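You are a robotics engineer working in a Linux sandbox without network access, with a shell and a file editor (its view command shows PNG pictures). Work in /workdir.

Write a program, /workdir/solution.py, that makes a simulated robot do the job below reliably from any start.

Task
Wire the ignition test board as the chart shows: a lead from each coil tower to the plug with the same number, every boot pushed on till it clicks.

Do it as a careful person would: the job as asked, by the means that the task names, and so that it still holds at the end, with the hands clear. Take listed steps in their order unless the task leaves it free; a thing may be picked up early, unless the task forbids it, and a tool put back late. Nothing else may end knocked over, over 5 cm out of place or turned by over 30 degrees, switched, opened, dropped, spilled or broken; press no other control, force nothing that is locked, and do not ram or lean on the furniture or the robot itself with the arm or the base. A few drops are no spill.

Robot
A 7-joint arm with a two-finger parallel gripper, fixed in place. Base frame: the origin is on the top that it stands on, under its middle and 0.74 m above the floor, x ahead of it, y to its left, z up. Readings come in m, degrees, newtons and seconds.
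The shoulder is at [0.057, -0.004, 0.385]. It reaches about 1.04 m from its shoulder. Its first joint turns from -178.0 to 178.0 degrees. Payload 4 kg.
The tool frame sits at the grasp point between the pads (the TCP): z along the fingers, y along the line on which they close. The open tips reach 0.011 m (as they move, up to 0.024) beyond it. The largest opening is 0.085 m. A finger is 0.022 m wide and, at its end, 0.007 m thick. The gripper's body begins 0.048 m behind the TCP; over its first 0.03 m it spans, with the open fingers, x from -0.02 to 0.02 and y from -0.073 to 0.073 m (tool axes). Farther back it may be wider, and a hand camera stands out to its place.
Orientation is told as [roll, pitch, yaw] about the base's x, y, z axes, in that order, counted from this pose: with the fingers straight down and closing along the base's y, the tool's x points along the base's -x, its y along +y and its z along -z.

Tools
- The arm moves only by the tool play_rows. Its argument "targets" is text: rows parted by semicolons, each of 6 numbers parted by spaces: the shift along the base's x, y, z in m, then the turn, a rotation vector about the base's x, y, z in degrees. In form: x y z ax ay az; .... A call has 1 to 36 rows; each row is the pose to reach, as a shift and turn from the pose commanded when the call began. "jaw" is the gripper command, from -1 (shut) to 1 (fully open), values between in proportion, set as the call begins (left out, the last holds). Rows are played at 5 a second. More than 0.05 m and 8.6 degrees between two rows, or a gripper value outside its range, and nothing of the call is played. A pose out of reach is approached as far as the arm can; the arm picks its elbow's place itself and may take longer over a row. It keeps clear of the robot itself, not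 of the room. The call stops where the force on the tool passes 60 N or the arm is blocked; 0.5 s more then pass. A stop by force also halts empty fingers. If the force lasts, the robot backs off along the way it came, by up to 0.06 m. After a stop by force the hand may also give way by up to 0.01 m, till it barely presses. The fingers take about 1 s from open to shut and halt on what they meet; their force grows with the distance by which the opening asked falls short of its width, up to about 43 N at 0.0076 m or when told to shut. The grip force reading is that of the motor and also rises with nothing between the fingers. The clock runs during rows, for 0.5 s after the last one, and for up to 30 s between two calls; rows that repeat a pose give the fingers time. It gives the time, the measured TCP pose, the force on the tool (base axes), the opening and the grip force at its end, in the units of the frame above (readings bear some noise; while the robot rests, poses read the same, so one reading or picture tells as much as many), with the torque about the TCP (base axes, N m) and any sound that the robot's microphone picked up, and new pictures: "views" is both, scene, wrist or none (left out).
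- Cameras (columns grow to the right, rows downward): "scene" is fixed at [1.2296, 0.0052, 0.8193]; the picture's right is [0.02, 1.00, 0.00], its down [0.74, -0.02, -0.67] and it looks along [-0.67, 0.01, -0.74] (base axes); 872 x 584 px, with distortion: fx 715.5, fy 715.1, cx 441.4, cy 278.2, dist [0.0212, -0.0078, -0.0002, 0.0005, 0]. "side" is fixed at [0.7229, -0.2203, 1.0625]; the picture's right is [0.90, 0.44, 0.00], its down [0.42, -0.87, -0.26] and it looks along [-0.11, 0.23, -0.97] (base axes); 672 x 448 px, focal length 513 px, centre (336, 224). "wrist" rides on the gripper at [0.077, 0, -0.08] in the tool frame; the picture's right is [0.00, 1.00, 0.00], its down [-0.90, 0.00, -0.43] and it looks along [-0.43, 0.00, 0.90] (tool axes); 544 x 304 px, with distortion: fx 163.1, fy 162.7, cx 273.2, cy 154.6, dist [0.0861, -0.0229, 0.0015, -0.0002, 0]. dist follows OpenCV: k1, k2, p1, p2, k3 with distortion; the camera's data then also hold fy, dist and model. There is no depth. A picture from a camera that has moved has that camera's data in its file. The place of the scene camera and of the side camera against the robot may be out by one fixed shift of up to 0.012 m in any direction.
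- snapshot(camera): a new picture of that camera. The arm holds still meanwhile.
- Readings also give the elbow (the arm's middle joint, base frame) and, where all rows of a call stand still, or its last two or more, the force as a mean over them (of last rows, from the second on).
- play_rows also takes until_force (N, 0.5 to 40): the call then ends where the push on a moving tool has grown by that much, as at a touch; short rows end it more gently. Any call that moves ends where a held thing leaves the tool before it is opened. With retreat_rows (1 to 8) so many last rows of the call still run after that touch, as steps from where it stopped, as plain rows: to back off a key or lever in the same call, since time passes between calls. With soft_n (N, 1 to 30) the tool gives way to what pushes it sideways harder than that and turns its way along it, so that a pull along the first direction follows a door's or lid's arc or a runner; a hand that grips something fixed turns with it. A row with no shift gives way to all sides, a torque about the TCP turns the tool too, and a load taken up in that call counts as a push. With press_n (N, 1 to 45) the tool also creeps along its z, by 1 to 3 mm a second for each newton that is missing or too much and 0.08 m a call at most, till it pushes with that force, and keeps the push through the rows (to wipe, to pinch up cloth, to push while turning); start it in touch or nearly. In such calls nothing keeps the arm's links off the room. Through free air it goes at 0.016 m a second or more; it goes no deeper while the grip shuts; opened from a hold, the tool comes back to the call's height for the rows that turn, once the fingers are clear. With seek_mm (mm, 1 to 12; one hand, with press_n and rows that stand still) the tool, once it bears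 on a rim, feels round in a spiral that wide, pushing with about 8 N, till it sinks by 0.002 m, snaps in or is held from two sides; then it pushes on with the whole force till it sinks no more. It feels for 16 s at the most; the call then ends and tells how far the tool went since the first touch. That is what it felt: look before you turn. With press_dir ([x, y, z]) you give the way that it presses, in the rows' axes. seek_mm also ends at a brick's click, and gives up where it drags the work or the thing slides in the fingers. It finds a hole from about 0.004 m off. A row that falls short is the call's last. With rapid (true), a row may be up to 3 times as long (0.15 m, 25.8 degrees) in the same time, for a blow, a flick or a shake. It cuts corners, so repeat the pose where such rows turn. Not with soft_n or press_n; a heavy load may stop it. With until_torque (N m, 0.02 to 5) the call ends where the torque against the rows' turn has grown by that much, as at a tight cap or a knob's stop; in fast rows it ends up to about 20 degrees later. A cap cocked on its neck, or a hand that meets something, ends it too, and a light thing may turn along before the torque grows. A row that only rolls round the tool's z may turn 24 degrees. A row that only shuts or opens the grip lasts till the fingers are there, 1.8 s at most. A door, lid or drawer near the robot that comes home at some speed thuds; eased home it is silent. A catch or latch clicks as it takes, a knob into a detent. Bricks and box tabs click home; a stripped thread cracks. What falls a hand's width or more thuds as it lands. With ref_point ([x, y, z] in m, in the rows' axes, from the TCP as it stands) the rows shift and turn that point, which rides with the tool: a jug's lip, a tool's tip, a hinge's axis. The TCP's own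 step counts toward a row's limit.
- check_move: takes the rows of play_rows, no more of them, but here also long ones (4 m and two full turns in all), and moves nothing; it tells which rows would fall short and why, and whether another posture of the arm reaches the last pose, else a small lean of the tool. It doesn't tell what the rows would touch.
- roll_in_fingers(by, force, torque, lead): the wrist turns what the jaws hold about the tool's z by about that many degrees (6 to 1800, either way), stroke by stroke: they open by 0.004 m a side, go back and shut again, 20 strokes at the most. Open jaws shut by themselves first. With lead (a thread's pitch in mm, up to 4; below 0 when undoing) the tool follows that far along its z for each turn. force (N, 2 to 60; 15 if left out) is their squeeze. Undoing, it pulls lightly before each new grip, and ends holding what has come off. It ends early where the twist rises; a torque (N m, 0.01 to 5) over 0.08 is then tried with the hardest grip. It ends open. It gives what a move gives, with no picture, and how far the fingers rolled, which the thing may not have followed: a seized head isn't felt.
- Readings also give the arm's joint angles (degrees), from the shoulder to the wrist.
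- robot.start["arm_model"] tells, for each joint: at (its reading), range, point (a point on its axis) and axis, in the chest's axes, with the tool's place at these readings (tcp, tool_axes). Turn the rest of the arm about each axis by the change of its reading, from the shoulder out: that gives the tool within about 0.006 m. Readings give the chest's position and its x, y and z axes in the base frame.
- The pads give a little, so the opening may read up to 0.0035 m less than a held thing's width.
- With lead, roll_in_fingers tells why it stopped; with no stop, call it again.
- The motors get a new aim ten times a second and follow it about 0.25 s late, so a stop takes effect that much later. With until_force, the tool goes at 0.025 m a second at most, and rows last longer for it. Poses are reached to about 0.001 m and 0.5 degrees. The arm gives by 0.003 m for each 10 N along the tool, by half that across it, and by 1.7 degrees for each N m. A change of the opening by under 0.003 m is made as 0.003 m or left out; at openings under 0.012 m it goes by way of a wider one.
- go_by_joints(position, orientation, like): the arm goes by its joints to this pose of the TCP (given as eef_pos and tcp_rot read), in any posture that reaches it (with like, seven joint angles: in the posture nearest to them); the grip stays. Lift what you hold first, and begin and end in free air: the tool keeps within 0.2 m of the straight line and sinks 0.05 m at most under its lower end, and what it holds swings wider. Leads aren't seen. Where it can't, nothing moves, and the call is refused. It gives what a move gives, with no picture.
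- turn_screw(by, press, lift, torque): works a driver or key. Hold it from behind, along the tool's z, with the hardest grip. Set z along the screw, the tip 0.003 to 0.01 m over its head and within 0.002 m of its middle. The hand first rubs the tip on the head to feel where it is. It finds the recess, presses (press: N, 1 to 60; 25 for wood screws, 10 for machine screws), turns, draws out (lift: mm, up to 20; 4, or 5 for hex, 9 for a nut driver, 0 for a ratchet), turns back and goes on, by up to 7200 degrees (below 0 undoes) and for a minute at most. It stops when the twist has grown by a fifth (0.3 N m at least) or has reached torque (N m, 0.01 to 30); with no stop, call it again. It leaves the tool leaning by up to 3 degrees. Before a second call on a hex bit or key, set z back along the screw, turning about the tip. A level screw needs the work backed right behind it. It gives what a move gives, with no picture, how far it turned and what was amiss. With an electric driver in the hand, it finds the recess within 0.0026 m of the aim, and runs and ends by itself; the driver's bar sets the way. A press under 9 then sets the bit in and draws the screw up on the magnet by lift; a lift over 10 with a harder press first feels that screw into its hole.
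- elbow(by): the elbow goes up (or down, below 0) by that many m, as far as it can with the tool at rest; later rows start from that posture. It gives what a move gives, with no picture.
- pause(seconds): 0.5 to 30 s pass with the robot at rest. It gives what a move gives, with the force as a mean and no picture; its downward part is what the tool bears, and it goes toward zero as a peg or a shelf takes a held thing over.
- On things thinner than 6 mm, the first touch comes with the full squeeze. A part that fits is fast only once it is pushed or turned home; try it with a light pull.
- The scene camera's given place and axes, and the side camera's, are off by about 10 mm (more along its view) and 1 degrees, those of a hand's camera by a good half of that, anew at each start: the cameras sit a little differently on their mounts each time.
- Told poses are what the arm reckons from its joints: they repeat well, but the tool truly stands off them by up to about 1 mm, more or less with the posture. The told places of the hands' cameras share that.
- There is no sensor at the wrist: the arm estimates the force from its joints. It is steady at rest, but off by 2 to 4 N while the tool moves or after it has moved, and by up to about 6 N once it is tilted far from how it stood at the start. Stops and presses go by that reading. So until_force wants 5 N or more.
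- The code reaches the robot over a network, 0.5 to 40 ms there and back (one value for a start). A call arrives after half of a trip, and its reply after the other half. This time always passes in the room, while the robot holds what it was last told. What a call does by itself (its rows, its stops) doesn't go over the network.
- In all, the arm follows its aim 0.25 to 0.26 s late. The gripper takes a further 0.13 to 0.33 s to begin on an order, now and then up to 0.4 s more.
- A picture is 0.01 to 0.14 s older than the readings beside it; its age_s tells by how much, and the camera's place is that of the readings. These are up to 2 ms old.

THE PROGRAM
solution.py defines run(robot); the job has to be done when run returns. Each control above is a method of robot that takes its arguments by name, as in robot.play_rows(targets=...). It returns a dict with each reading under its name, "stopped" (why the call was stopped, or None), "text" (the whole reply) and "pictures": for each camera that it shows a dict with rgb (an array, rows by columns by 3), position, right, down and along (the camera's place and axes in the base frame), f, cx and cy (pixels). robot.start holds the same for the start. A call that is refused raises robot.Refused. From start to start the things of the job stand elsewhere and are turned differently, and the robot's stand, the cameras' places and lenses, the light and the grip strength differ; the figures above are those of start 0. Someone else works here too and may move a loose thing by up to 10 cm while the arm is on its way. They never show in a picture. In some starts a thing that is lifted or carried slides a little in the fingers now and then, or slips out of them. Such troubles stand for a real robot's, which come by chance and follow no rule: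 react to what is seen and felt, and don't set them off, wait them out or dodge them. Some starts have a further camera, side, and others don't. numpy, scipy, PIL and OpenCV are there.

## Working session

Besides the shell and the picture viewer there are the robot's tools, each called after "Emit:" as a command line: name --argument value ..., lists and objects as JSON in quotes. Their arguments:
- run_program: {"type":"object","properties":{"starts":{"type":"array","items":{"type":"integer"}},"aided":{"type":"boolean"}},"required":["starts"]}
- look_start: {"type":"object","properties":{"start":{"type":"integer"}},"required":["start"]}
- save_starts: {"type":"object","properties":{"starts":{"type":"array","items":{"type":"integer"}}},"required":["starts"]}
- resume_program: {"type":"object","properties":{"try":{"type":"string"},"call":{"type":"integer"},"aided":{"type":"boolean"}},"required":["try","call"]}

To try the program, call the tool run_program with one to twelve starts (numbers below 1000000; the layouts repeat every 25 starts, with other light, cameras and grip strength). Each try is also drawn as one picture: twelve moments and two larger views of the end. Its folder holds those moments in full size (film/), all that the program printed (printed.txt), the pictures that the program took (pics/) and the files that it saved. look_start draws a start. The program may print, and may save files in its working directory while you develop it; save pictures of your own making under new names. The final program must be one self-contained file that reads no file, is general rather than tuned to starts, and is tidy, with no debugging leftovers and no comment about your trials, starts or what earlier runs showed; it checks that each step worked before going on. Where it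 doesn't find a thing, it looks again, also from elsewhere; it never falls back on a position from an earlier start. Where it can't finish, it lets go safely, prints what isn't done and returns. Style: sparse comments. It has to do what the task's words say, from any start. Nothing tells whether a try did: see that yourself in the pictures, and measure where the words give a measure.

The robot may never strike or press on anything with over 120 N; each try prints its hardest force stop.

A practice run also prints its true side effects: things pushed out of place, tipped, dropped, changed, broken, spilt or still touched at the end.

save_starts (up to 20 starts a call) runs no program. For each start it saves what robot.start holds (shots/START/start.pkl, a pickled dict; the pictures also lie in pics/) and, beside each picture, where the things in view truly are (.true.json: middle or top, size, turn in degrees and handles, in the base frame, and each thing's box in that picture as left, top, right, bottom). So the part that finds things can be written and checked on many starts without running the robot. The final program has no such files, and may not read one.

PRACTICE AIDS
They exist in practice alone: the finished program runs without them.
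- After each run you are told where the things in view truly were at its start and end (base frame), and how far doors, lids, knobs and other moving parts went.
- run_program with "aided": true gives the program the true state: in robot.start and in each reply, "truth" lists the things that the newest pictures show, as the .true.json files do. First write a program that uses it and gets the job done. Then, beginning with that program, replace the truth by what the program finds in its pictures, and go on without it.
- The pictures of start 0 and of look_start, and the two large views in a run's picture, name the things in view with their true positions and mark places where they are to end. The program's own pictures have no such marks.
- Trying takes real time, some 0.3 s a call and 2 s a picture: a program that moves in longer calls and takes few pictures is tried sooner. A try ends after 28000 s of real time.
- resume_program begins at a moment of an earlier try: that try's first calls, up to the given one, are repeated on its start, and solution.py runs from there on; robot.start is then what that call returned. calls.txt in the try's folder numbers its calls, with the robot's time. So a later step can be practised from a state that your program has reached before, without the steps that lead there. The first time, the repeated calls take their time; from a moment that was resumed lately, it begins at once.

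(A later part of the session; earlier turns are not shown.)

```bash
cd /workdir && cat src/7_job.py
```

```text
OVER_BOARD = (-0.17, 0.17, -0.17, 0.08, 0.33)
AROUND_COIL = [(0.22, 0.08), (0.2, -0.12), (0, 0.1), (0, -0.17), (-0.16, -0.02)]
HELD_WIDTH = {"grey": (0.012, 0.025), "black": (0.01, 0.022), "cable": (0.0012, 0.009)}
SAFE_TUG = 7.0


class Job:
    def __init__(self, robot):
        self.arm = Arm(robot)
        self.kin = self.arm.kin
        self.random = np.random.default_rng(1)
        self.world = self.error = None
        self.seats = {}
        self.setbacks = self.moves = self.jolts = self.tug = 0

    def noise(self):
        """A random cost that makes each new attempt differ from the last."""
        return self.random.random() * min(0.6 * self.setbacks, 2.5)

    def travel(self, goals):
        """Takes the empty hand to the first of some postures that has an easy way, else to the easiest."""
        arm, best = self.arm, (np.inf, None)
        for goal in goals:
            best = cheapest([best, free_way(self.world, arm, goal)])
            if best[0] < 1.5:
                break
        if best[1] is not None:
            guard = {"until_force": min(self.tug, 40)} if self.tug else {}
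            through = arm.run(self.world, best[1], 0.045, 8.0, **guard)
            self.tug *= 0 if through else 1.12
            return through
        if arm.position[2] < 0.3:
            arm.move(arm.position + 0.04 * UP - 0.02 * arm.R[:, 2], None, 0.005, until_force=12)
        return False

    def pictures(self, centre, radius, distance, facing=UP, rolled=0.0, keep_out=None):
        """Yields hand camera pictures of a patch of the bench, each from another side."""
        arm, earlier = self.arm, []
        for _ in range(14):
            goals = viewpoints(self.world, arm, self.random, (centre, radius, distance, facing), earlier, rolled, keep_out)
            if self.travel(itertools.islice(goals, 0, 16, 4)):
                if arm.opening < FULL_OPENING - 0.004:
                    arm.set_opening(FULL_OPENING)
                earlier.append(View(arm.snapshot("wrist")))
                yield earlier[-1].picture

    def sights(self, count, *patch, **options):
        pictures = itertools.islice(self.pictures(*patch, **options), count)
        return [Sight(p, self.error, self.world.board) for p in pictures]

    def look(self, count, *patch, **options):
        sights = self.sights(count, *patch, **options)
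        if len(sights) < 3:
            return
        seated = self.world.seated
        for key, boot in list(seated.items()) if self.arm.jolts > self.jolts else ():
            if boot.looks_off(sights) and boot.looks_off(self.sights(5, boot.middle, 0.03, 0.2)):
                del seated[key]
        self.world.update(sights)

    def survey(self, *sides):
        """Looks over the robot's side of the board (1), the board itself (0) or its far side (-1)."""
        board, near = self.world.board, self.world.near
        for side in sides:
            if side:
                self.look(6, board.to_base([0, -0.07, 0]) + 0.32 * side * near, 0.16, 0.27)
            else:
                self.look(6, board.to_base([0, -0.05, 0.13]), 0.15, 0.27, keep_out=OVER_BOARD)
                self.jolts = self.arm.jolts

    def look_closer(self, boot, count, *patch):
        """The same boot after a closer look; None where it is no longer there."""
        self.look(count, *patch)
        same = [b for b in self.world.loose if b.kind == boot.kind and norm(b.middle - boot.middle) < 0.02]
        return same[0] if same else None

    def rough_boards(self):
        """Yields where the board seems to be, looking for it from several places."""
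        arm, under = self.arm, self.arm.position * [1, 1, 0]
        for share, height in ((1, 0.37), (0.75, 0.5), (1, 0.56)):
            arm.move(share * under + height * UP, jaw=1.0)
            yield from filter(None, (find_board(View(arm.snapshot(camera))) for camera in ("scene", "wrist")))

    def measure_board(self):
        """Finds the board's place and the hand camera's error; returns the pictures that it took."""
        for rough in self.rough_boards():
            self.world, pictures = World(rough, self.kin.shoulder), []
            for picture in self.pictures(rough.to_base([0.03, -0.03, 0.05]), 0.11, 0.21, UP, 2.5):
                pictures.append(picture)
                result = len(pictures) >= 6 and calibrate(pictures, rough)
                if result:
                    self.error, self.world.board = result
                    return pictures
        raise Unfinished("the board was not found")

    def read_board(self, pictures):
        """Reads the numbers of the towers and plugs, from more pictures where these leave a doubt."""
        board = self.world.board
        for _ in range(4):
            views = [View(p, self.error) for p in pictures]
            towers, tower_margin = read_numbers(views, board, TOWERS * [1.97, 1, 0] + [0, 0.001, 0.05], True)
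            plugs, plug_margin = read_numbers(views, board, PLUGS * [1, 0, 0] + [0, -0.1415, 0.03], False)
            if min(tower_margin, plug_margin) > 0.5:
                break
            pictures += itertools.islice(self.pictures(board.to_base([0, -0.06, 0.04]), 0.1, 0.16), 3)
        else:
            raise Unfinished("the numbers on the board could not be read")
        for kind, numbers, tips in (("grey", towers, TOWERS), ("black", plugs, PLUGS)):
            for number, tip in zip(numbers, tips):
                self.seats[kind, number] = board.to_base(tip) - SEAT_DEPTH[kind] * UP

    def measure_chart(self):
        board, sights = self.world.board, []
        for picture in self.pictures(board.to_base([0, 0.15, 0.1]), 0.14, 0.32, board.R @ unit([0, -1, 1.2])):
            sights.append(Sight(picture, self.error, board))
            chart, quality = find_chart(sights[-3:], board) if len(sights) > 1 else (None, 0)
            if quality > 0.55 - 0.02 * len(sights):
                self.world.chart = chart
                return

    def holds(self, kind):
        return HELD_WIDTH[kind][0] < self.arm.opening < HELD_WIDTH[kind][1]

    def take(self, grasp, kind, boot):
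        """Grasps a boot or its cable, unless it has been moved."""
        arm, position, R = self.arm, grasp.position, grasp.R
        arm.set_opening(grasp.opening)
        if not self.travel([grasp.approach]):
            return False
        sights = 6 * [Sight(arm.snapshot("wrist"), self.error, self.world.board, arm.opening)]
        if kind != "cable" and boot.shown(sights) > 3 and boot.evidence(sights) < 0.3:
            return False
        arm.move(position - 0.02 * R[:, 2], R, 0.015)
        arm.move(position + (0.0015 if kind == "cable" else 0) * R[:, 2], R, 0.005, until_force=12)
        arm.set_opening(0)
        if self.holds(kind):
            return True
        self.let_go(grasp.opening)
        return False

    def carry(self, plan, kind, boot):
        """Takes a boot or its cable along a planned way; what doesn't get there is put back."""
        arm, grasp = self.arm, plan.grasp
        guard = {"until_force": SAFE_TUG + 1} if boot in self.world.seated.values() else {}
        if not self.take(grasp, kind, boot):
            return False
        self.world = self.world.lifted(boot)
        if (arm.move(grasp.position + LIFT * UP, grasp.R, 0.015, **guard) and self.holds(kind)
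                and arm.run(self.world, plan.way, **guard) and self.holds(kind)):
            return True
        self.put_back(grasp, kind)
        return False

    def put_back(self, grasp, kind):
        arm = self.arm
        if self.holds(kind):
            there = norm(arm.position - grasp.position) < LIFT + 0.03
            arm.move(grasp.position + 0.003 * UP if there else arm.position * [1, 1, 0], None, 0.005, until_force=10)
        self.let_go(grasp.opening)

    def let_go(self, opening, way_in=None):
        """Opens the fingers and draws them straight back, as far as there is room."""
        arm = self.arm
        arm.move(arm.position, arm.R)
        arm.set_opening(opening)
        start, R = arm.position, arm.R
        for back in (RETREAT, 0.1, APPROACH):
            stations = start - np.linspace(APPROACH, back, 3)[:, None] * R[:, 2]
            if along(self.world, self.kin, arm.q, stations, R, hand_spheres(opening), 0.012)[1] < 1.5:
                break
        arm.move(stations[-1], R, 0.005, until_force=SAFE_TUG)
        if arm.stopped and way_in is not None:
            self.back_out(start, way_in)
        self.tug = SAFE_TUG

    def back_out(self, start, way_in):
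        """Sheds a cable that the hand has caught by going out as it came in."""
        arm, way = self.arm, way_in[::-1]
        way = way[np.logical_and.accumulate(norm(self.kin.forward(way)[0] - start) < 0.25)]
        arm.move(start + 0.01 * UP, None, 0.005, until_force=SAFE_TUG)
        arm.follow(self.world, np.vstack([arm.q, way]), until_force=SAFE_TUG)

    def push_on(self, grip, seat, yaw):
        """Feels for the socket and pushes the boot on, righting it where it jams; True once it has clicked."""
        arm, clicks, depth = self.arm, self.arm.clicks, SEAT_DEPTH[grip.kind]
        position, R = grip.upright(seat, yaw)
        held, forward, lean = seat + grip.lever * UP, level(R[:, 2]), 0.0
        for _ in range(2):
            # The hand gives way under the push, so it starts a little steeper.
            start, leaned = steeper(*steeper(position, R, lean, held), 2.5, seat)
            start = start + (depth + 0.006) * UP
            arm.move(start + 0.02 * UP, leaned, 0.015)
            if not self.holds(grip.kind):
                break
            arm.move(start, leaned, 0.005, until_force=12)
            arm.stand(3, press_n=26, press_dir=[0, 0, -1], seek_mm=7)
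            # A boot that has turned in the fingers is on its socket, but not where it was reckoned to be.
            mouth = arm.position + arm.R @ grip.mouth
            lean = np.clip(-0.75 * np.degrees((mouth - seat) @ forward / grip.lever), -14, 14)
            entered = -0.004 < (mouth - seat)[2] < depth - 0.002
            for extra in (0, 5, -5) if entered else ():
                if arm.clicks == clicks:
                    home, leaned = steeper(*steeper(position, R, lean, held), extra, seat)
                    arm.move(home * [1, 1, 0] + arm.position[2] * UP, leaned, 0.002, 2.0)
                    arm.move(home - 0.012 * UP, leaned, 0.003, until_force=25)
            if arm.clicks > clicks:
                return True
            arm.move(arm.position * [1, 1, 0] + (start[2] + 0.02) * UP, None, 0.005)
            if not entered:
                break
        return False

    def fit(self, boot, key, plan, anchor):
        """Takes a boot to its tower or plug and pushes it on."""
        seat, choice = self.seats[key], plan.choice
        done = self.carry(plan, boot.kind, boot)
        if done and not self.push_on(choice.grip, seat, choice.yaw):
            self.arm.follow(self.world, plan.way[::-1])
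            self.put_back(plan.grasp, boot.kind)
            done = False
        if not done:
            self.survey(1, 0)
            return False
        self.world.seated[key] = Boot(boot.kind, seat, -UP)
        self.let_go(2 * boot.radius + 0.012, plan.way)
        other_end = plan.spot if anchor is None else anchor
        self.world.expect_arch(self.world.seated[key].tail, other_end)
        self.look(6, (seat + other_end) / 2 * [1, 1, 0] + 0.13 * UP, 0.15, 0.27, keep_out=OVER_BOARD)
        return True

    def lay(self, plan, boot):
        """Moves a lead by its cable."""
        laid = plan is not NO_PLAN and self.carry(plan, "cable", boot)
        if laid:
            self.moves += 1
            self.let_go(0.025)
        return laid

    def fetch(self, boots, curl):
        """Lays one of these leads on the robot's side, curling the given way."""
        world = self.world
        boot = min(boots, key=lambda b: 3 * world.covered(b) + 3 * (b not in world.partner) + (b.kind == "black")
                   + 3 * norm(b.middle - world.board.origin) + self.noise())
        side = -1 if world.is_far(boot) else 1
        boot = self.look_closer(boot, 5, world.lines[boot].mean(0), 0.12, 0.19)
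        plan = plan_fetch(self.world, self.kin, boot, curl, self.noise) if boot else NO_PLAN
        if plan.cost > 12 + 4 * self.moves + 2 * self.setbacks:
            dragged = boot is not None and self.lay(plan_drag(self.world, self.kin, boot, self.noise), boot)
            self.survey(side)
            return dragged
        if not self.lay(plan, boot):
            self.survey(side)
            return False
        self.look(6, plan.spot, 0.15, 0.26)
        if not any(b.kind == "grey" and norm(b.middle - plan.spot) < 0.25 for b in self.world.loose):
            self.survey(1)
        return True

    def start_lead(self, number):
        """Fits the grey boot of the lead that lies best, or else lays a lead where and how it is needed."""
        world, seat = self.world, self.seats["grey", number]
        near = [b for b in world.loose if not world.is_far(b)]
        ideal, curl = best_curl(world, self.kin, seat)
        if not near:
            self.survey(*((-1,) if self.setbacks < 2 else (1, 0, -1)))
            return bool(self.world.loose) and self.fetch(self.world.loose, curl)
        options = [(choice.cost + 3 * world.covered(boot), boot) for boot in near if boot.kind == "grey"
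                   for choice in fitting_choices(world, self.kin, boot, seat, None, self.noise)[:1]]
        cost, boot = cheapest(options, (np.inf, None))
        bearable = ideal + 5 + 3 * (len(near) > 2) + 3 * self.moves + self.setbacks
        if cost < bearable:
            boot = self.look_closer(boot, 4, boot.middle, 0.06, 0.17)
            if boot is None:
                self.survey(1)
                return False
            plan = plan_fitting(self.world, self.kin, boot, seat, None, self.noise)
            if plan.cost < bearable + 5:
                return self.fit(boot, ("grey", number), plan, None)
        near = [b for b in self.world.loose if not world.is_far(b)]
        return bool(near) and self.fetch(near, curl)

    def free_end(self, fixed):
        """The loose boot that belongs to a fitted one."""
        world = self.world
        if world.partner.get(fixed) in world.loose:
            return world.partner[fixed]
        spare = [b for b in world.loose if b.kind != fixed.kind and b not in world.partner
                 and norm(b.tail - fixed.tail) < TETHER and world.lines[b][:, 2].max() > 0.1]
        return spare[0] if len(spare) == 1 else None

    def find_free_end(self, fixed):
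        """Looks closely at that boot; where it is missing, under the end of the cable and then round the coil."""
        world, boot = self.world, self.free_end(fixed)
        if boot:
            self.look(4, boot.middle, 0.06, 0.17)
        around = [world.board.origin + x * world.near + y * world.back for x, y in AROUND_COIL]
        for attempt in range(len(around) + 1):
            if fixed not in world.seated.values():
                return None
            if self.free_end(fixed):
                break
            end = world.lines[fixed][-1] * [1, 1, 0]
            around.sort(key=lambda spot: norm(spot - end))
            self.look(6, (around.pop(0) if attempt else end) + 0.06 * UP, 0.12, 0.22)
        return self.free_end(fixed)

    def finish_lead(self, fixed, key):
        """Fits the other boot of a half fitted lead, or else moves it to where it can be taken."""
        boot = self.find_free_end(fixed)
        if fixed not in self.world.seated.values():
            return False
        if boot:
            plan = plan_fitting(self.world, self.kin, boot, self.seats[key], fixed.tail, self.noise)
            if plan.cost < 12 + 3 * self.moves + 2 * self.setbacks:
                return self.fit(boot, key, plan, fixed.tail)
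        shifted = self.lay(plan_shift(self.world, self.kin, fixed, self.noise), fixed)
        self.survey(0, 1)
        return shifted

    def open_numbers(self):
        """The leads still to do, in the order of their plugs from the far side on."""
        order = sorted(DIGITS, key=lambda n: self.seats["black", n] @ self.world.near)
        return [n for n in order if any((kind, n) not in self.world.seated for kind in OTHER)]

    def next_step(self):
        seated, numbers = self.world.seated, self.open_numbers()
        begun = [(kind, n) for kind, n in seated if n in numbers]
        if not begun:
            return self.start_lead(numbers[0])
        kind, number = begun[self.setbacks // 2 % len(begun)]
        return self.finish_lead(seated[kind, number], (OTHER[kind], number))

    def wire(self):
        self.read_board(self.measure_board())
        self.measure_chart()
        self.survey(1)
        for _ in range(45):
            count = len(self.world.seated)
            self.setbacks += not self.next_step()
            if len(self.world.seated) > count:
                self.setbacks = self.moves = 0
            if self.arm.jolts > self.jolts and self.world.seated:
                self.survey(0)
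            if not self.open_numbers() or self.setbacks + self.moves > 10:
                break
        if self.open_numbers():
            raise Unfinished(f"leads {sorted(self.open_numbers())} are not wired")


def run(robot):
    job = Job(robot)
    try:
        job.wire()
        print("All four leads are on and have clicked.")
    except Unfinished as reason:
        print(f"Not done: {reason}.")
```

```bash
cd /workdir && cat src/6_plan.py
```

```text
SEAT_DEPTH = {"grey": 0.0175, "black": 0.033}
GRIP_PLACES = {"grey": (0.016, 0.021), "black": (0.024, 0.034, 0.044)}
GRIP_SLANTS = [(np.radians(slant), side) for side, slants in ((1, (15, 25, 35, 45, 52)), (-1, (5, 15, 25)))
               for slant in slants]
CABLE_SLANTS = [(side * np.radians(slant), side) for side in (1, -1) for slant in (-20, 0, 20, 35, 48, 60)]
APPROACH, RETREAT, HOVER, LIFT = 0.06, 0.14, 0.05, 0.07
# The black boot of a lead that hangs from its upright grey boot is this far aside and below.
HANG_ASIDE, HANG_DROP = 0.1, 0.25
TETHER = 0.36

Grasp = namedtuple("Grasp", "position R opening approach lifted")
Choice = namedtuple("Choice", "cost grasp grip yaw hovering spot")
Plan = namedtuple("Plan", "cost grasp way choice spot", defaults=[None] * 4)
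NO_PLAN = Plan(np.inf)


def cheapest(options, default=None):
    return min(options, key=lambda option: option[0], default=default)


def hand_axes(axis, outward, slant, side):
    """Tool axes for a hold across an axis from one side of it; side 1 has the camera toward the axis' head."""
    cos, sin = np.cos(slant)[..., None], np.sin(slant)[..., None]
    return frame(sin * axis - cos * outward, np.asarray(side)[..., None] * (cos * axis + sin * outward))


def steeper(position, R, degrees, pivot):
    """The tool pose turned about a point so that the fingers point more steeply down."""
    tilt = turn(np.radians(degrees) * unit(np.cross(UP, R[:, 2])))
    return pivot + tilt @ (position - pivot), tilt @ R


def curl_of(line):
    """1 where a line turns to the left, seen from above, and -1 where it turns to the right."""
    steps = np.diff(line, axis=0)
    return np.sign(np.cross(steps[:-1], steps[1:])[:, 2].sum() + 1e-12)


class Grip:
    """Where a boot sits in the tool frame, and the side to which its cable bends."""

    def __init__(self, boot, curl, position, R):
        self.kind = boot.kind
        self.mouth, self.tail, self.axis = (boot.mouth - position) @ R, (boot.tail - position) @ R, boot.axis @ R
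        self.lever = self.mouth[0] / self.axis[0]
        self.bend = curl * unit(np.cross(boot.axis, UP)) @ R

    def spheres(self):
        line = self.mouth - np.arange(0.008, BOOT_LENGTH[self.kind], 0.012)[:, None] * self.axis
        return np.vstack([hand_spheres(2 * BOOT_RADIUS[self.kind]),
                          np.column_stack([line, np.full(len(line), BOOT_RADIUS[self.kind])])])

    def upright(self, mouth, yaw):
        """The tool poses that hold the boot upright with its mouth at a point."""
        R = frame(-UP, heading(yaw)) @ frame(self.axis, np.array([0.0, 1.0, 0.0])).T
        return mouth - R @ self.mouth, R

    def hanging(self, R):
        """The side on which the rest of the lead hangs from the upright boot."""
        return level(level(R @ self.bend) + 0.27 * level(R[..., 2]))

    def setting_down(self, R, spot):
        """The tool position at which the hanging lead's free boot stands on a spot."""
        return spot - HANG_ASIDE * self.hanging(R) + (HANG_DROP - 0.03) * UP - R @ self.mouth

    def winding(self, position, R, anchor):
        """How far the hand is on the side of the boot to which the cable runs to its fixed end."""
        axis, z = R @ self.axis, R[..., 2]
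        outward, halfway = unit(dot(z, axis)[..., None] * axis - z), unit(axis - UP)
        side = outward - 2 * dot(outward, halfway)[..., None] * halfway
        return over(dot(side, level(anchor - position)) - 0.15)


def reaching(world, kin, position, R, shifts):
    """For each pose its best postures after some shifts, and its worst strain over them."""
    q, strain = kin.postures(position, R)
    q, strain = q[np.arange(len(q)), strain.argmin(1)], np.where(np.isfinite(strain.min(1)), 0, np.inf)
    postures = []
    for shift in shifts:
        moved, error = kin.follow(q, position + shift, R, 6)
        clear = world.link_room(kin, moved) > 0.035
        strain = np.maximum(strain, np.where(clear & (error < 0.001), kin.strain(moved), np.inf))
        postures.append(moved)
    return postures, strain


def crowding(world, spheres, position, R, shifts, least):
    """The cost of the hand's nearness to other things, over a few shifts of each pose."""
    points = np.stack([spheres_at(spheres, position + shift, R) for shift in shifts], 1)
    gap = world.gaps(points, spheres[:, 3])
    body = gap[..., spheres[:, 2] < -0.015].min((1, 2))
    cost = np.where(gap.min((1, 2)) > least, 100 * over(0.013 - body), np.inf)
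    cost += 30 * over(world.poking(points, spheres[:, 3]) + 0.002).sum(1)
    return cost + 10 * brushing(points, spheres[:, 3], world.cable, 0.004).sum(1)


def insertions(world, kin, grip, seat):
    """The ways to push a held boot onto its seat: their costs, turns about the vertical and hovering postures."""
    yaws = np.radians(np.arange(0, 360, 12))
    position, R = grip.upright(seat, yaws)
    shifts = [-back * R[..., 2] for back in (0, 0.025, APPROACH)] + [0.02 * UP, HOVER * UP]
    cost = crowding(world, hand_spheres(2 * BOOT_RADIUS[grip.kind] + 0.01), position, R, shifts, 0.001)
    free = np.isfinite(cost)
    postures, strain = reaching(world, kin, position[free], R[free], [HOVER * UP, shifts[2][free], -0.005 * UP])
    good = np.isfinite(strain)
    return (cost[free] + strain)[good], yaws[free][good], postures[0][good]


def find_grasps(world, kin, centres, axes, radius, slants):
    """The grasps of a round part at some places and slants: each with its cost, and the place and slant it uses."""
    rolls = np.radians(np.arange(0, 360, 12))
    place, shape, roll = grid(range(len(centres)), range(len(slants)), range(len(rolls))).T
    slant, side = np.array(slants)[shape].T
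    R = hand_axes(axes[place], apply(frame(axes, UP + 1e-3 * world.back)[place], heading(rolls[roll])), slant, side)
    openings = 2 * radius + np.array([0.016, 0.009])
    shut, opened = hand_spheres(2 * radius), [hand_spheres(opening) for opening in openings]
    tips = np.vstack([s[s[:, 2] > 0.015] for s in (shut, opened[0])])
    depth = np.full(len(R), 0.014)
    for _ in range(5):
        position = centres[place] - depth[:, None] * R[..., 2]
        depth += over(0.0012 - world.gaps(spheres_at(tips, position, R), tips[:, 3]).min(1))
    bite = (tip_reach(2 * radius) - depth) * np.cos(slant) + PAD_HALF_WIDTH * np.abs(np.sin(slant))
    bite -= 0.0048 if radius > CABLE_RADIUS else 0
    keep = np.flatnonzero((bite > 0) & (R[:, 2, 2] < 0.1))
    position, R = (centres[place] - depth[:, None] * R[..., 2])[keep], R[keep]
    costs = []
    for opening, spheres in zip(openings, opened):
        cost = crowding(world, spheres, position, R, [-back * R[..., 2] for back in (0, 0.02, APPROACH)], 0.0005)
        fingers = np.vstack([s[s[:, 2] > -0.015] for s in (spheres, shut)])
        caught = brushing(spheres_at(fingers, position, R), fingers[:, 3], world.cable, 0.001)
        costs.append(cost + 90 * caught + 70 * (openings[0] - opening))
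    cost = np.min(costs, axis=0) + 350 * over(0.0045 - bite[keep])
    cost += 0.3 * crowding(world, shut, position, R, [share * LIFT * UP for share in (0, 0.5, 1)], 0.0005)
    free = np.flatnonzero(np.isfinite(cost))
    (approach, lifted, _), strain = reaching(world, kin, position[free], R[free],
                                             [-APPROACH * R[free][..., 2], LIFT * UP, 0 * UP])
    opening = openings[np.argmin(costs, axis=0)]
    return [(cost[i] + strain[k], Grasp(position[i], R[i], opening[i], approach[k], lifted[k]), place[keep[i]], shape[keep[i]])
            for k, i in enumerate(free) if np.isfinite(strain[k])]


def landings(world, seat):
    """Open spots on the robot's side for the free boot of a lead that is fixed at this seat, and their costs."""
    angle, length = grid(np.radians(np.arange(0, 360, 10)), np.arange(0.2, 0.31, 0.02)).T
    spots = seat * [1, 1, 0] + length[:, None] * heading(angle)
    body = spots[:, None] - np.array([0.02, 0.07])[:, None] * heading(angle)[:, None]
    cost = 0.6 * world.ground_cost(body).sum(1) + 120 * (length - 0.25) ** 2
    cost += 25 * over(0.14 - (spots - world.board.origin) @ world.near)
    cost += 25 * brushing(body[:, 1:] + np.array([0.08, 0.14, 0.2])[:, None] * UP, 0.03, world.arches, 0.02)
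    best = np.argsort(cost)[:min(40, np.isfinite(cost).sum())]
    return spots[best], cost[best]


def landing_costs(world, kin, grip, yaws, seat, spots, costs):
    """For each turn of the hand and each spot, the cost of leaving the free boot there."""
    R, toward = grip.upright(seat, yaws)[1], level(spots - seat)
    agrees = grip.hanging(R) @ toward.T
    low = grip.setting_down(R[:, None], spots)
    hand = low[..., None, :] - np.array([-0.015, 0.02, 0.07])[:, None] * R[:, None, None, :, 2]
    costs = costs + 100 * over(world.poking(hand, np.array([0.03, 0.04, 0.06])))
    wrist = low - kin.hand * R[:, None, :, 2] - kin.shoulder
    folded = 0.32 - np.minimum(norm(wrist), norm(wrist + 0.12 * UP))
    costs = np.where(folded < 0.04, costs + 30 * over(folded), np.inf)
    behind = -level(R[..., 2]) @ toward.T
    return costs + 2 * (1 - agrees) + 8 * over(0.7 - agrees) + 8 * over(behind) + 12 * over(-0.85 - behind)


def fitting_choices(world, kin, boot, seat, anchor, noise):
    """The likeliest grasps and insertions for a boot; anchor is the tail of the lead's other boot if that is on."""
    line = world.lines[boot]
    places = np.array(GRIP_PLACES[boot.kind])[:, None]
    grasps = find_grasps(world.without(line[:3], [boot]), kin, boot.mouth - places * boot.axis,
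                         np.tile(boot.axis, (len(places), 1)), boot.radius, GRIP_SLANTS)
    rest = world.lifted(boot)
    spots, spot_costs = landings(rest, seat)
    choices, best, known = [], np.inf, {}
    for cost, grasp, *kind in sorted(grasps, key=lambda option: option[0]):
        if cost > best + 1:
            break
        grip = Grip(boot, curl_of(line), grasp.position, grasp.R)
        if tuple(kind) not in known:
            known[tuple(kind)] = insertions(rest, kin, grip, seat)
        costs, yaws, hovering = known[tuple(kind)]
        costs = (cost + noise() + costs + 0.2 * norm(grasp.lifted - hovering))[:, None]
        if anchor is None:
            costs = costs + landing_costs(rest, kin, grip, yaws, seat, spots, spot_costs)
        else:
            costs += 8 * (grip.winding(*grasp[:2], anchor) + grip.winding(*grip.upright(seat, yaws), anchor))[:, None]
        for i in np.argsort(costs.min(1))[:4] if costs.size else ():
            spot = spots[costs[i].argmin()] if anchor is None else None
            choices.append(Choice(costs[i].min(), grasp, grip, yaws[i], hovering[i], spot))
            best = min(best, choices[-1].cost)
    return sorted((choice for choice in choices if np.isfinite(choice.cost)), key=lambda choice: choice.cost)


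def hanging_hazard(world, length):
    """The cost of dragging a hanging lead over the bench or through what stands on it, or of holding it past the edge."""
    def hazard(places, axes):
        column = places[..., None, :] - np.linspace(0.3, 1, 5)[:, None] * length * UP
        cost = 3 * brushing(column, 0.045, world.arches, 0.02).sum(1)
        cost += 3 * over(0.04 - blocks_distance(world.board.to_local(column[..., -1, :]) - 0.03 * UP)).sum(1)
        cost += over(0.08 - world.room_distance(column)).sum((1, 2)) + over(axes[..., 2, 2] + 0.2).sum(1)
        cost += 2 * over(-0.16 - world.board.to_local(places)[..., 1]).sum(1)
        return cost + 50 * (norm(np.diff(places[..., :2], axis=1)) * over(length + 0.06 - places[:, 1:, 2])).sum(1)

    return hazard


def tether_hazard(world, anchor, length, grip=None):
    """The cost of pulling a cable taut, of dragging it through the arches and of winding it round the hand."""
    def hazard(places, axes):
        ends = places + axes @ grip.tail if grip else places
        stretch = norm(ends - anchor)
        cost = 25 * over(stretch - np.maximum(length, stretch[:, :1])).sum(1)
        share = np.linspace(0.25, 0.85, 5)[:, None]
        line = anchor + share * (ends[..., None, :] - anchor) + 0.07 * np.sin(np.pi * share) * UP
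        cost += 1.5 * (brushing(line, 0.0, world.arches, 0.02) * ramp(ends[..., 2], 0.4, 0.15)).sum(1)
        return cost + 0.6 * grip.winding(ends, axes, anchor).sum(1) if grip else cost

    return hazard


def first_carry(world, kin, choice, seat):
    """Lets the lead hang over its spot, sets its free boot down there and goes on to the tower."""
    grip, spheres = choice.grip, choice.grip.spheres()
    R = grip.upright(seat, choice.yaw)[1]
    low = grip.setting_down(R, choice.spot)
    q = kin.follow(choice.hovering, low, R, 12)[0]
    rising, cost = along(world, kin, q, low + np.linspace(0, 0.12, 4)[:, None] * UP, R, spheres, 0.01)
    if not np.isfinite(cost):
        return np.inf, None
    before, lifting = best_way(world, kin, choice.grasp.lifted, rising[-1], spheres, (0.3, 0.38, 0.46),
                               hanging_hazard(world, HANG_DROP))
    after, onward = best_way(world, kin, rising[0], choice.hovering, spheres, (0, 0.2, 0.26, 0.31),
                             tether_hazard(world, choice.spot + 0.07 * UP, TETHER - 0.05))
    if lifting is None or onward is None:
        return np.inf, None
    return cost + 0.5 * (before + after), np.vstack([lifting, rising[-2:0:-1], onward])


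def second_carry(world, kin, choice, anchor):
    cost, way = best_way(world, kin, choice.grasp.lifted, choice.hovering, choice.grip.spheres(),
                         (0.17, 0.22, 0.27, 0.32, 0.37), tether_hazard(world, anchor, TETHER, choice.grip))
    return 0.5 * cost, way


def plan_fitting(world, kin, boot, seat, anchor, noise):
    """The best whole plan for taking a boot to its seat, out of a few unlike choices."""
    rest, best, tried = world.lifted(boot), NO_PLAN, []
    for choice in fitting_choices(world, kin, boot, seat, anchor, noise):
        if choice.cost > best.cost - 1.5 or len(tried) >= (8 if best is NO_PLAN else 5):
            break
        postures = np.r_[choice.grasp.lifted, choice.hovering]
        if all(norm(postures - other) > 0.55 for other in tried):
            tried.append(postures)
            cost, way = first_carry(rest, kin, choice, seat) if anchor is None else second_carry(rest, kin, choice, anchor)
            best = cheapest([best, Plan(choice.cost + cost, choice.grasp, way, choice, choice.spot)])
    return best


def best_curl(world, kin, seat):
    """The cost of seating the grey boot of a lead that lies well, and the way that such a lead has to curl."""
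    spots, spot_costs = landings(world, seat)
    boot = Boot("grey", GRIP_PLACES["grey"][1] * world.near, world.near)
    options = [(np.inf, 1)]
    for slant, side in GRIP_SLANTS:
        R = hand_axes(boot.axis, UP, slant, side)
        grips = {curl: Grip(boot, curl, -0.016 * R[:, 2], R) for curl in (1, -1)}
        costs, yaws, _ = insertions(world, kin, grips[1], seat)
        options += [((costs[:, None] + landing_costs(world, kin, grip, yaws, seat, spots, spot_costs)).min(initial=np.inf),
                     curl) for curl, grip in grips.items()]
    return cheapest(options)


def cable_grasps(world, kin, boot, wanted, leeway, noise):
    """A few unlike grasps of a cable near a wanted distance from its boot: cost, grasp, distance and way along it."""
    line = world.lines[boot]
    lengths = np.r_[0, np.cumsum(norm(np.diff(line, axis=0)))]
    seen = world.cable.query(line)[0] < 0.004
    places = np.array([i for i in range(3, len(line) - 3, 1 + int(leeway / 0.08))
                       if seen[i - 1:i + 2].all() and abs(lengths[i] - wanted) < leeway])
    if len(places) == 0:
        return []
    centres = np.array([world.cloud[norm(world.cloud - line[i]) < 0.0075].mean(0) for i in places])
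    costs = 1.5 * np.abs(lengths[places] - wanted) / leeway + 400 * over(-centres[:, 2])
    costs += 6 * over(-0.2 - world.board.to_local(centres)[:, 1])
    centres[:, 2] = np.maximum(centres[:, 2], CABLE_RADIUS + 0.0005)
    axes = unit(line[places + 2] - line[places - 2])
    options = [(cost + costs[i] + 3 * abs(grasp.R[2, 1]) + noise(), grasp, lengths[places[i]], axes[i])
               for cost, grasp, i, _ in find_grasps(world.without(line), kin, centres, axes, CABLE_RADIUS, CABLE_SLANTS)]
    kept = []
    for option in sorted(options, key=lambda option: option[0]):
        if len(kept) < 4 and all(norm(option[1].lifted - other[1].lifted) > 0.5 for other in kept):
            kept.append(option)
    return kept


def plan_laying(world, kin, grasp, stations, R, costs, heights, hazard):
    """Out of some rows of positions that lay a held cable down, the best one with the way to its beginning."""
    spheres = hand_spheres(0.025)
    (q,), strain = reaching(world, kin, stations[-1], R, [0 * UP])
    costs = costs + strain + 0.2 * norm(q - grasp.lifted)
    best = np.argsort(costs)[:min(60, np.isfinite(costs).sum())]
    rising, cost = along(world, kin, q[best], stations[::-1, best], R[best], spheres, 0.004)
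    cost += costs[best] - strain[best]
    plans = [NO_PLAN]
    for i in np.argsort(cost)[:min(3, np.isfinite(cost).sum())]:
        extra, way = best_way(world, kin, grasp.lifted, rising[i, -1], spheres, heights, hazard)
        if way is not None:
            spot = stations[:, best[i]].mean(0) * [1, 1, 0]
            plans.append(Plan(cost[i] + 0.5 * extra, grasp, np.vstack([way, rising[i, -2::-1]]), spot=spot))
    return cheapest(plans)


def lying_places(world, kin, grey_leg, black_leg):
    """Places on the robot's side for a folded lead: its bend, the way from its boots to there, and the costs."""
    x, y, angle = grid(np.arange(0.18, 0.51, 0.03), np.arange(-0.19, 0.1, 0.03), np.radians(np.arange(0, 360, 15))).T
    bends, ways = world.board.origin + x[:, None] * world.near + y[:, None] * world.back, heading(angle)
    lengths = np.linspace(0, max(grey_leg, black_leg), 8)[:, None]
    sides = np.array([-1, 1])[:, None, None] * (0.035 + 0.12 * lengths) * np.cross(UP, ways)[:, None, None]
    body = bends[:, None, None] + sides - lengths * ways[:, None, None]
    local = world.board.to_local(body)
    grey = bends - (grey_leg - 0.02) * ways
    cost = world.ground_cost(grey[:, None] + sides[:, :, -1]).mean(1) + 5 * over(-0.13 - local[..., 1]).sum((1, 2))
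    cost += 8 * over(0.03 - world.boot_distance(body + 0.01 * UP)).sum((1, 2))
    cost += 6 * brushing(body, 0.015, world.cable, 0).sum(1) + 4 * over(0.04 - blocks_distance(local)).sum((1, 2))
    fits = (blocks_distance(local) > 0.01) & (world.room_distance(body + 0.07 * UP) > 0.03) & (local[..., 1] > -0.21)
    cost[~(fits & (np.abs(local[..., 0]) < 0.55)).all((1, 2))] = np.inf
    best = np.argsort(cost)[:min(200, np.isfinite(cost).sum())]
    bends, ways, grey, cost = bends[best], ways[best], grey[best], cost[best]
    for slant in np.radians([35, 48]):
        R = hand_axes(-ways, UP, slant, 1)
        position = grey + 0.011 * UP - 0.017 * R[..., 2]
        strain = reaching(world, kin, position, R, [0 * UP, LIFT * UP])[1]
        strain += crowding(world, hand_spheres(0.04), position, R, [0.01 * UP, LIFT * UP, -APPROACH * R[..., 2]], 0)
        cost += 0.6 * np.minimum(strain, 4)
    return bends, ways, cost


def plan_fetch(world, kin, boot, curl, noise):
    """Takes a lead by its middle and lays it on the robot's side, curling the given way from its grey boot."""
    rest, best = world.lifted(boot), NO_PLAN
    for cost, grasp, held, axis in cable_grasps(world, kin, boot, CABLE_LENGTH / 2, 0.06, noise):
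        if cost > best.cost - 3:
            break
        if boot.kind == "black":
            held, axis = CABLE_LENGTH - held, -axis
        legs = held + BOOT_LENGTH["grey"] - 0.025, CABLE_LENGTH - held + BOOT_LENGTH["black"] - 0.025
        bends, ways, costs = lying_places(rest, kin, *legs)
        # A lead that is held off its middle hangs askew.
        askew = axis @ level(world.lines[boot][[0, -1]].mean(0) - grasp.position)
        ways = ways @ turn(0.22 * curl * np.tanh(5 * askew) * UP).T
        R = frame(UP, curl * np.cross(UP, ways)) @ frame(UP, axis).T @ grasp.R
        righting = np.cross(UP, R[..., 2])
        R = np.vstack([turn(share * righting) @ R for share in (0, 0.4, 0.8)])
        costs = np.concatenate([costs + 1.5 * share ** 2 * dot(righting, righting) for share in (0, 0.4, 0.8)])
        bends, ways, hang = np.tile(bends, (3, 1)), np.tile(ways, (3, 1)), max(legs)
        curve = np.array([[1.07, 1.22], [1.03, 1.0], [0.8, 0.85], [0.52, 0.62], [0.24, 0.36], [0, 0.13]]) * hang
        stations = bends - curve[:, :1, None] * ways + curve[:, 1:, None] * UP
        plan = plan_laying(rest, kin, grasp, stations, R, cost + costs, hang + np.array([0.07, 0.16, 0.26, 0.35]),
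                           hanging_hazard(rest, hang))
        best = cheapest([best, plan])
    return best


def plan_drag(world, kin, boot, noise):
    """Draws a lead that can't be taken by its middle over the bench, to where it lies in easy reach."""
    rest, best = world.lifted(boot), NO_PLAN
    line = world.lines[boot]
    outline = np.vstack([boot.mouth, line[::3]]) * [1, 1, 0]
    shifts = grid(np.arange(-0.24, 0.25, 0.04), np.arange(-0.24, 0.25, 0.04), [0])
    for cost, grasp, _, _ in cable_grasps(world, kin, boot, 0.15, 0.3, noise):
        shift, angle = grid(range(len(shifts)), np.radians([-30, 0, 30])).T
        low, turns = grasp.position + shifts[shift.astype(int)], turn(angle[:, None] * UP)
        body = low[:, None] + (outline - grasp.position) @ transposed(turns)
        costs = cost + np.minimum(rest.ground_cost(body), 8).mean(1) + angle ** 2 + 3 * norm(low - grasp.position)
        costs += 40 * over(0.06 - norm(low - grasp.position))
        fits = (blocks_distance(rest.board.to_local(body)) > 0.015) & (rest.room_distance(body + 0.03 * UP) > 0.02)
        costs[~fits.all(1) | ((low - rest.board.origin) @ rest.near * ((boot.middle - rest.board.origin) @ rest.near) < 0)] = np.inf
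        stations = low + np.array([LIFT, 0.01])[:, None, None] * UP
        best = cheapest([best, plan_laying(rest, kin, grasp, stations, turns @ grasp.R, costs, (0,), None)])
    return best


def plan_shift(world, kin, fixed, noise):
    """Takes a half fitted lead by its cable and lays its free boot on an open spot, pointing away from the other."""
    rest, best = world.lifted(fixed), NO_PLAN
    spots, spot_costs = landings(rest, fixed.mouth)
    for cost, grasp, held, axis in cable_grasps(world, kin, fixed, CABLE_LENGTH - 0.08, 0.12, noise):
        if cost > best.cost - 3:
            break
        hang = CABLE_LENGTH - held + BOOT_LENGTH[OTHER[fixed.kind]]
        spot, dip, roll = grid(range(len(spots)), np.radians([15, 35, 55]), np.radians([-35, 0, 35])).T
        spot = spot.astype(int)
        outward = level(spots[spot] - fixed.mouth)
        onward = np.cos(dip)[:, None] * outward - np.sin(dip)[:, None] * UP
        R = turn(roll[:, None] * onward) @ frame(onward, UP) @ frame(axis, -grasp.R[:, 2]).T
        R = R @ grasp.R
        low = spots[spot] - 0.85 * hang * unit(onward - 0.4 * UP)
        stations = low + np.array([0.1, 0.05, 0])[:, None, None] * UP
        costs = cost + spot_costs[spot] + roll ** 2 + 40 * over(norm(stations[0] - fixed.tail) - 0.8 * held)
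        hanging, tether = hanging_hazard(rest, hang), tether_hazard(rest, fixed.tail, 0.8 * held)
        plan = plan_laying(rest, kin, grasp, stations, R, costs, hang + np.array([0.04, 0.1, 0.16]),
                           lambda *way: hanging(*way) + tether(*way))
        best = cheapest([best, plan])
    return best
```

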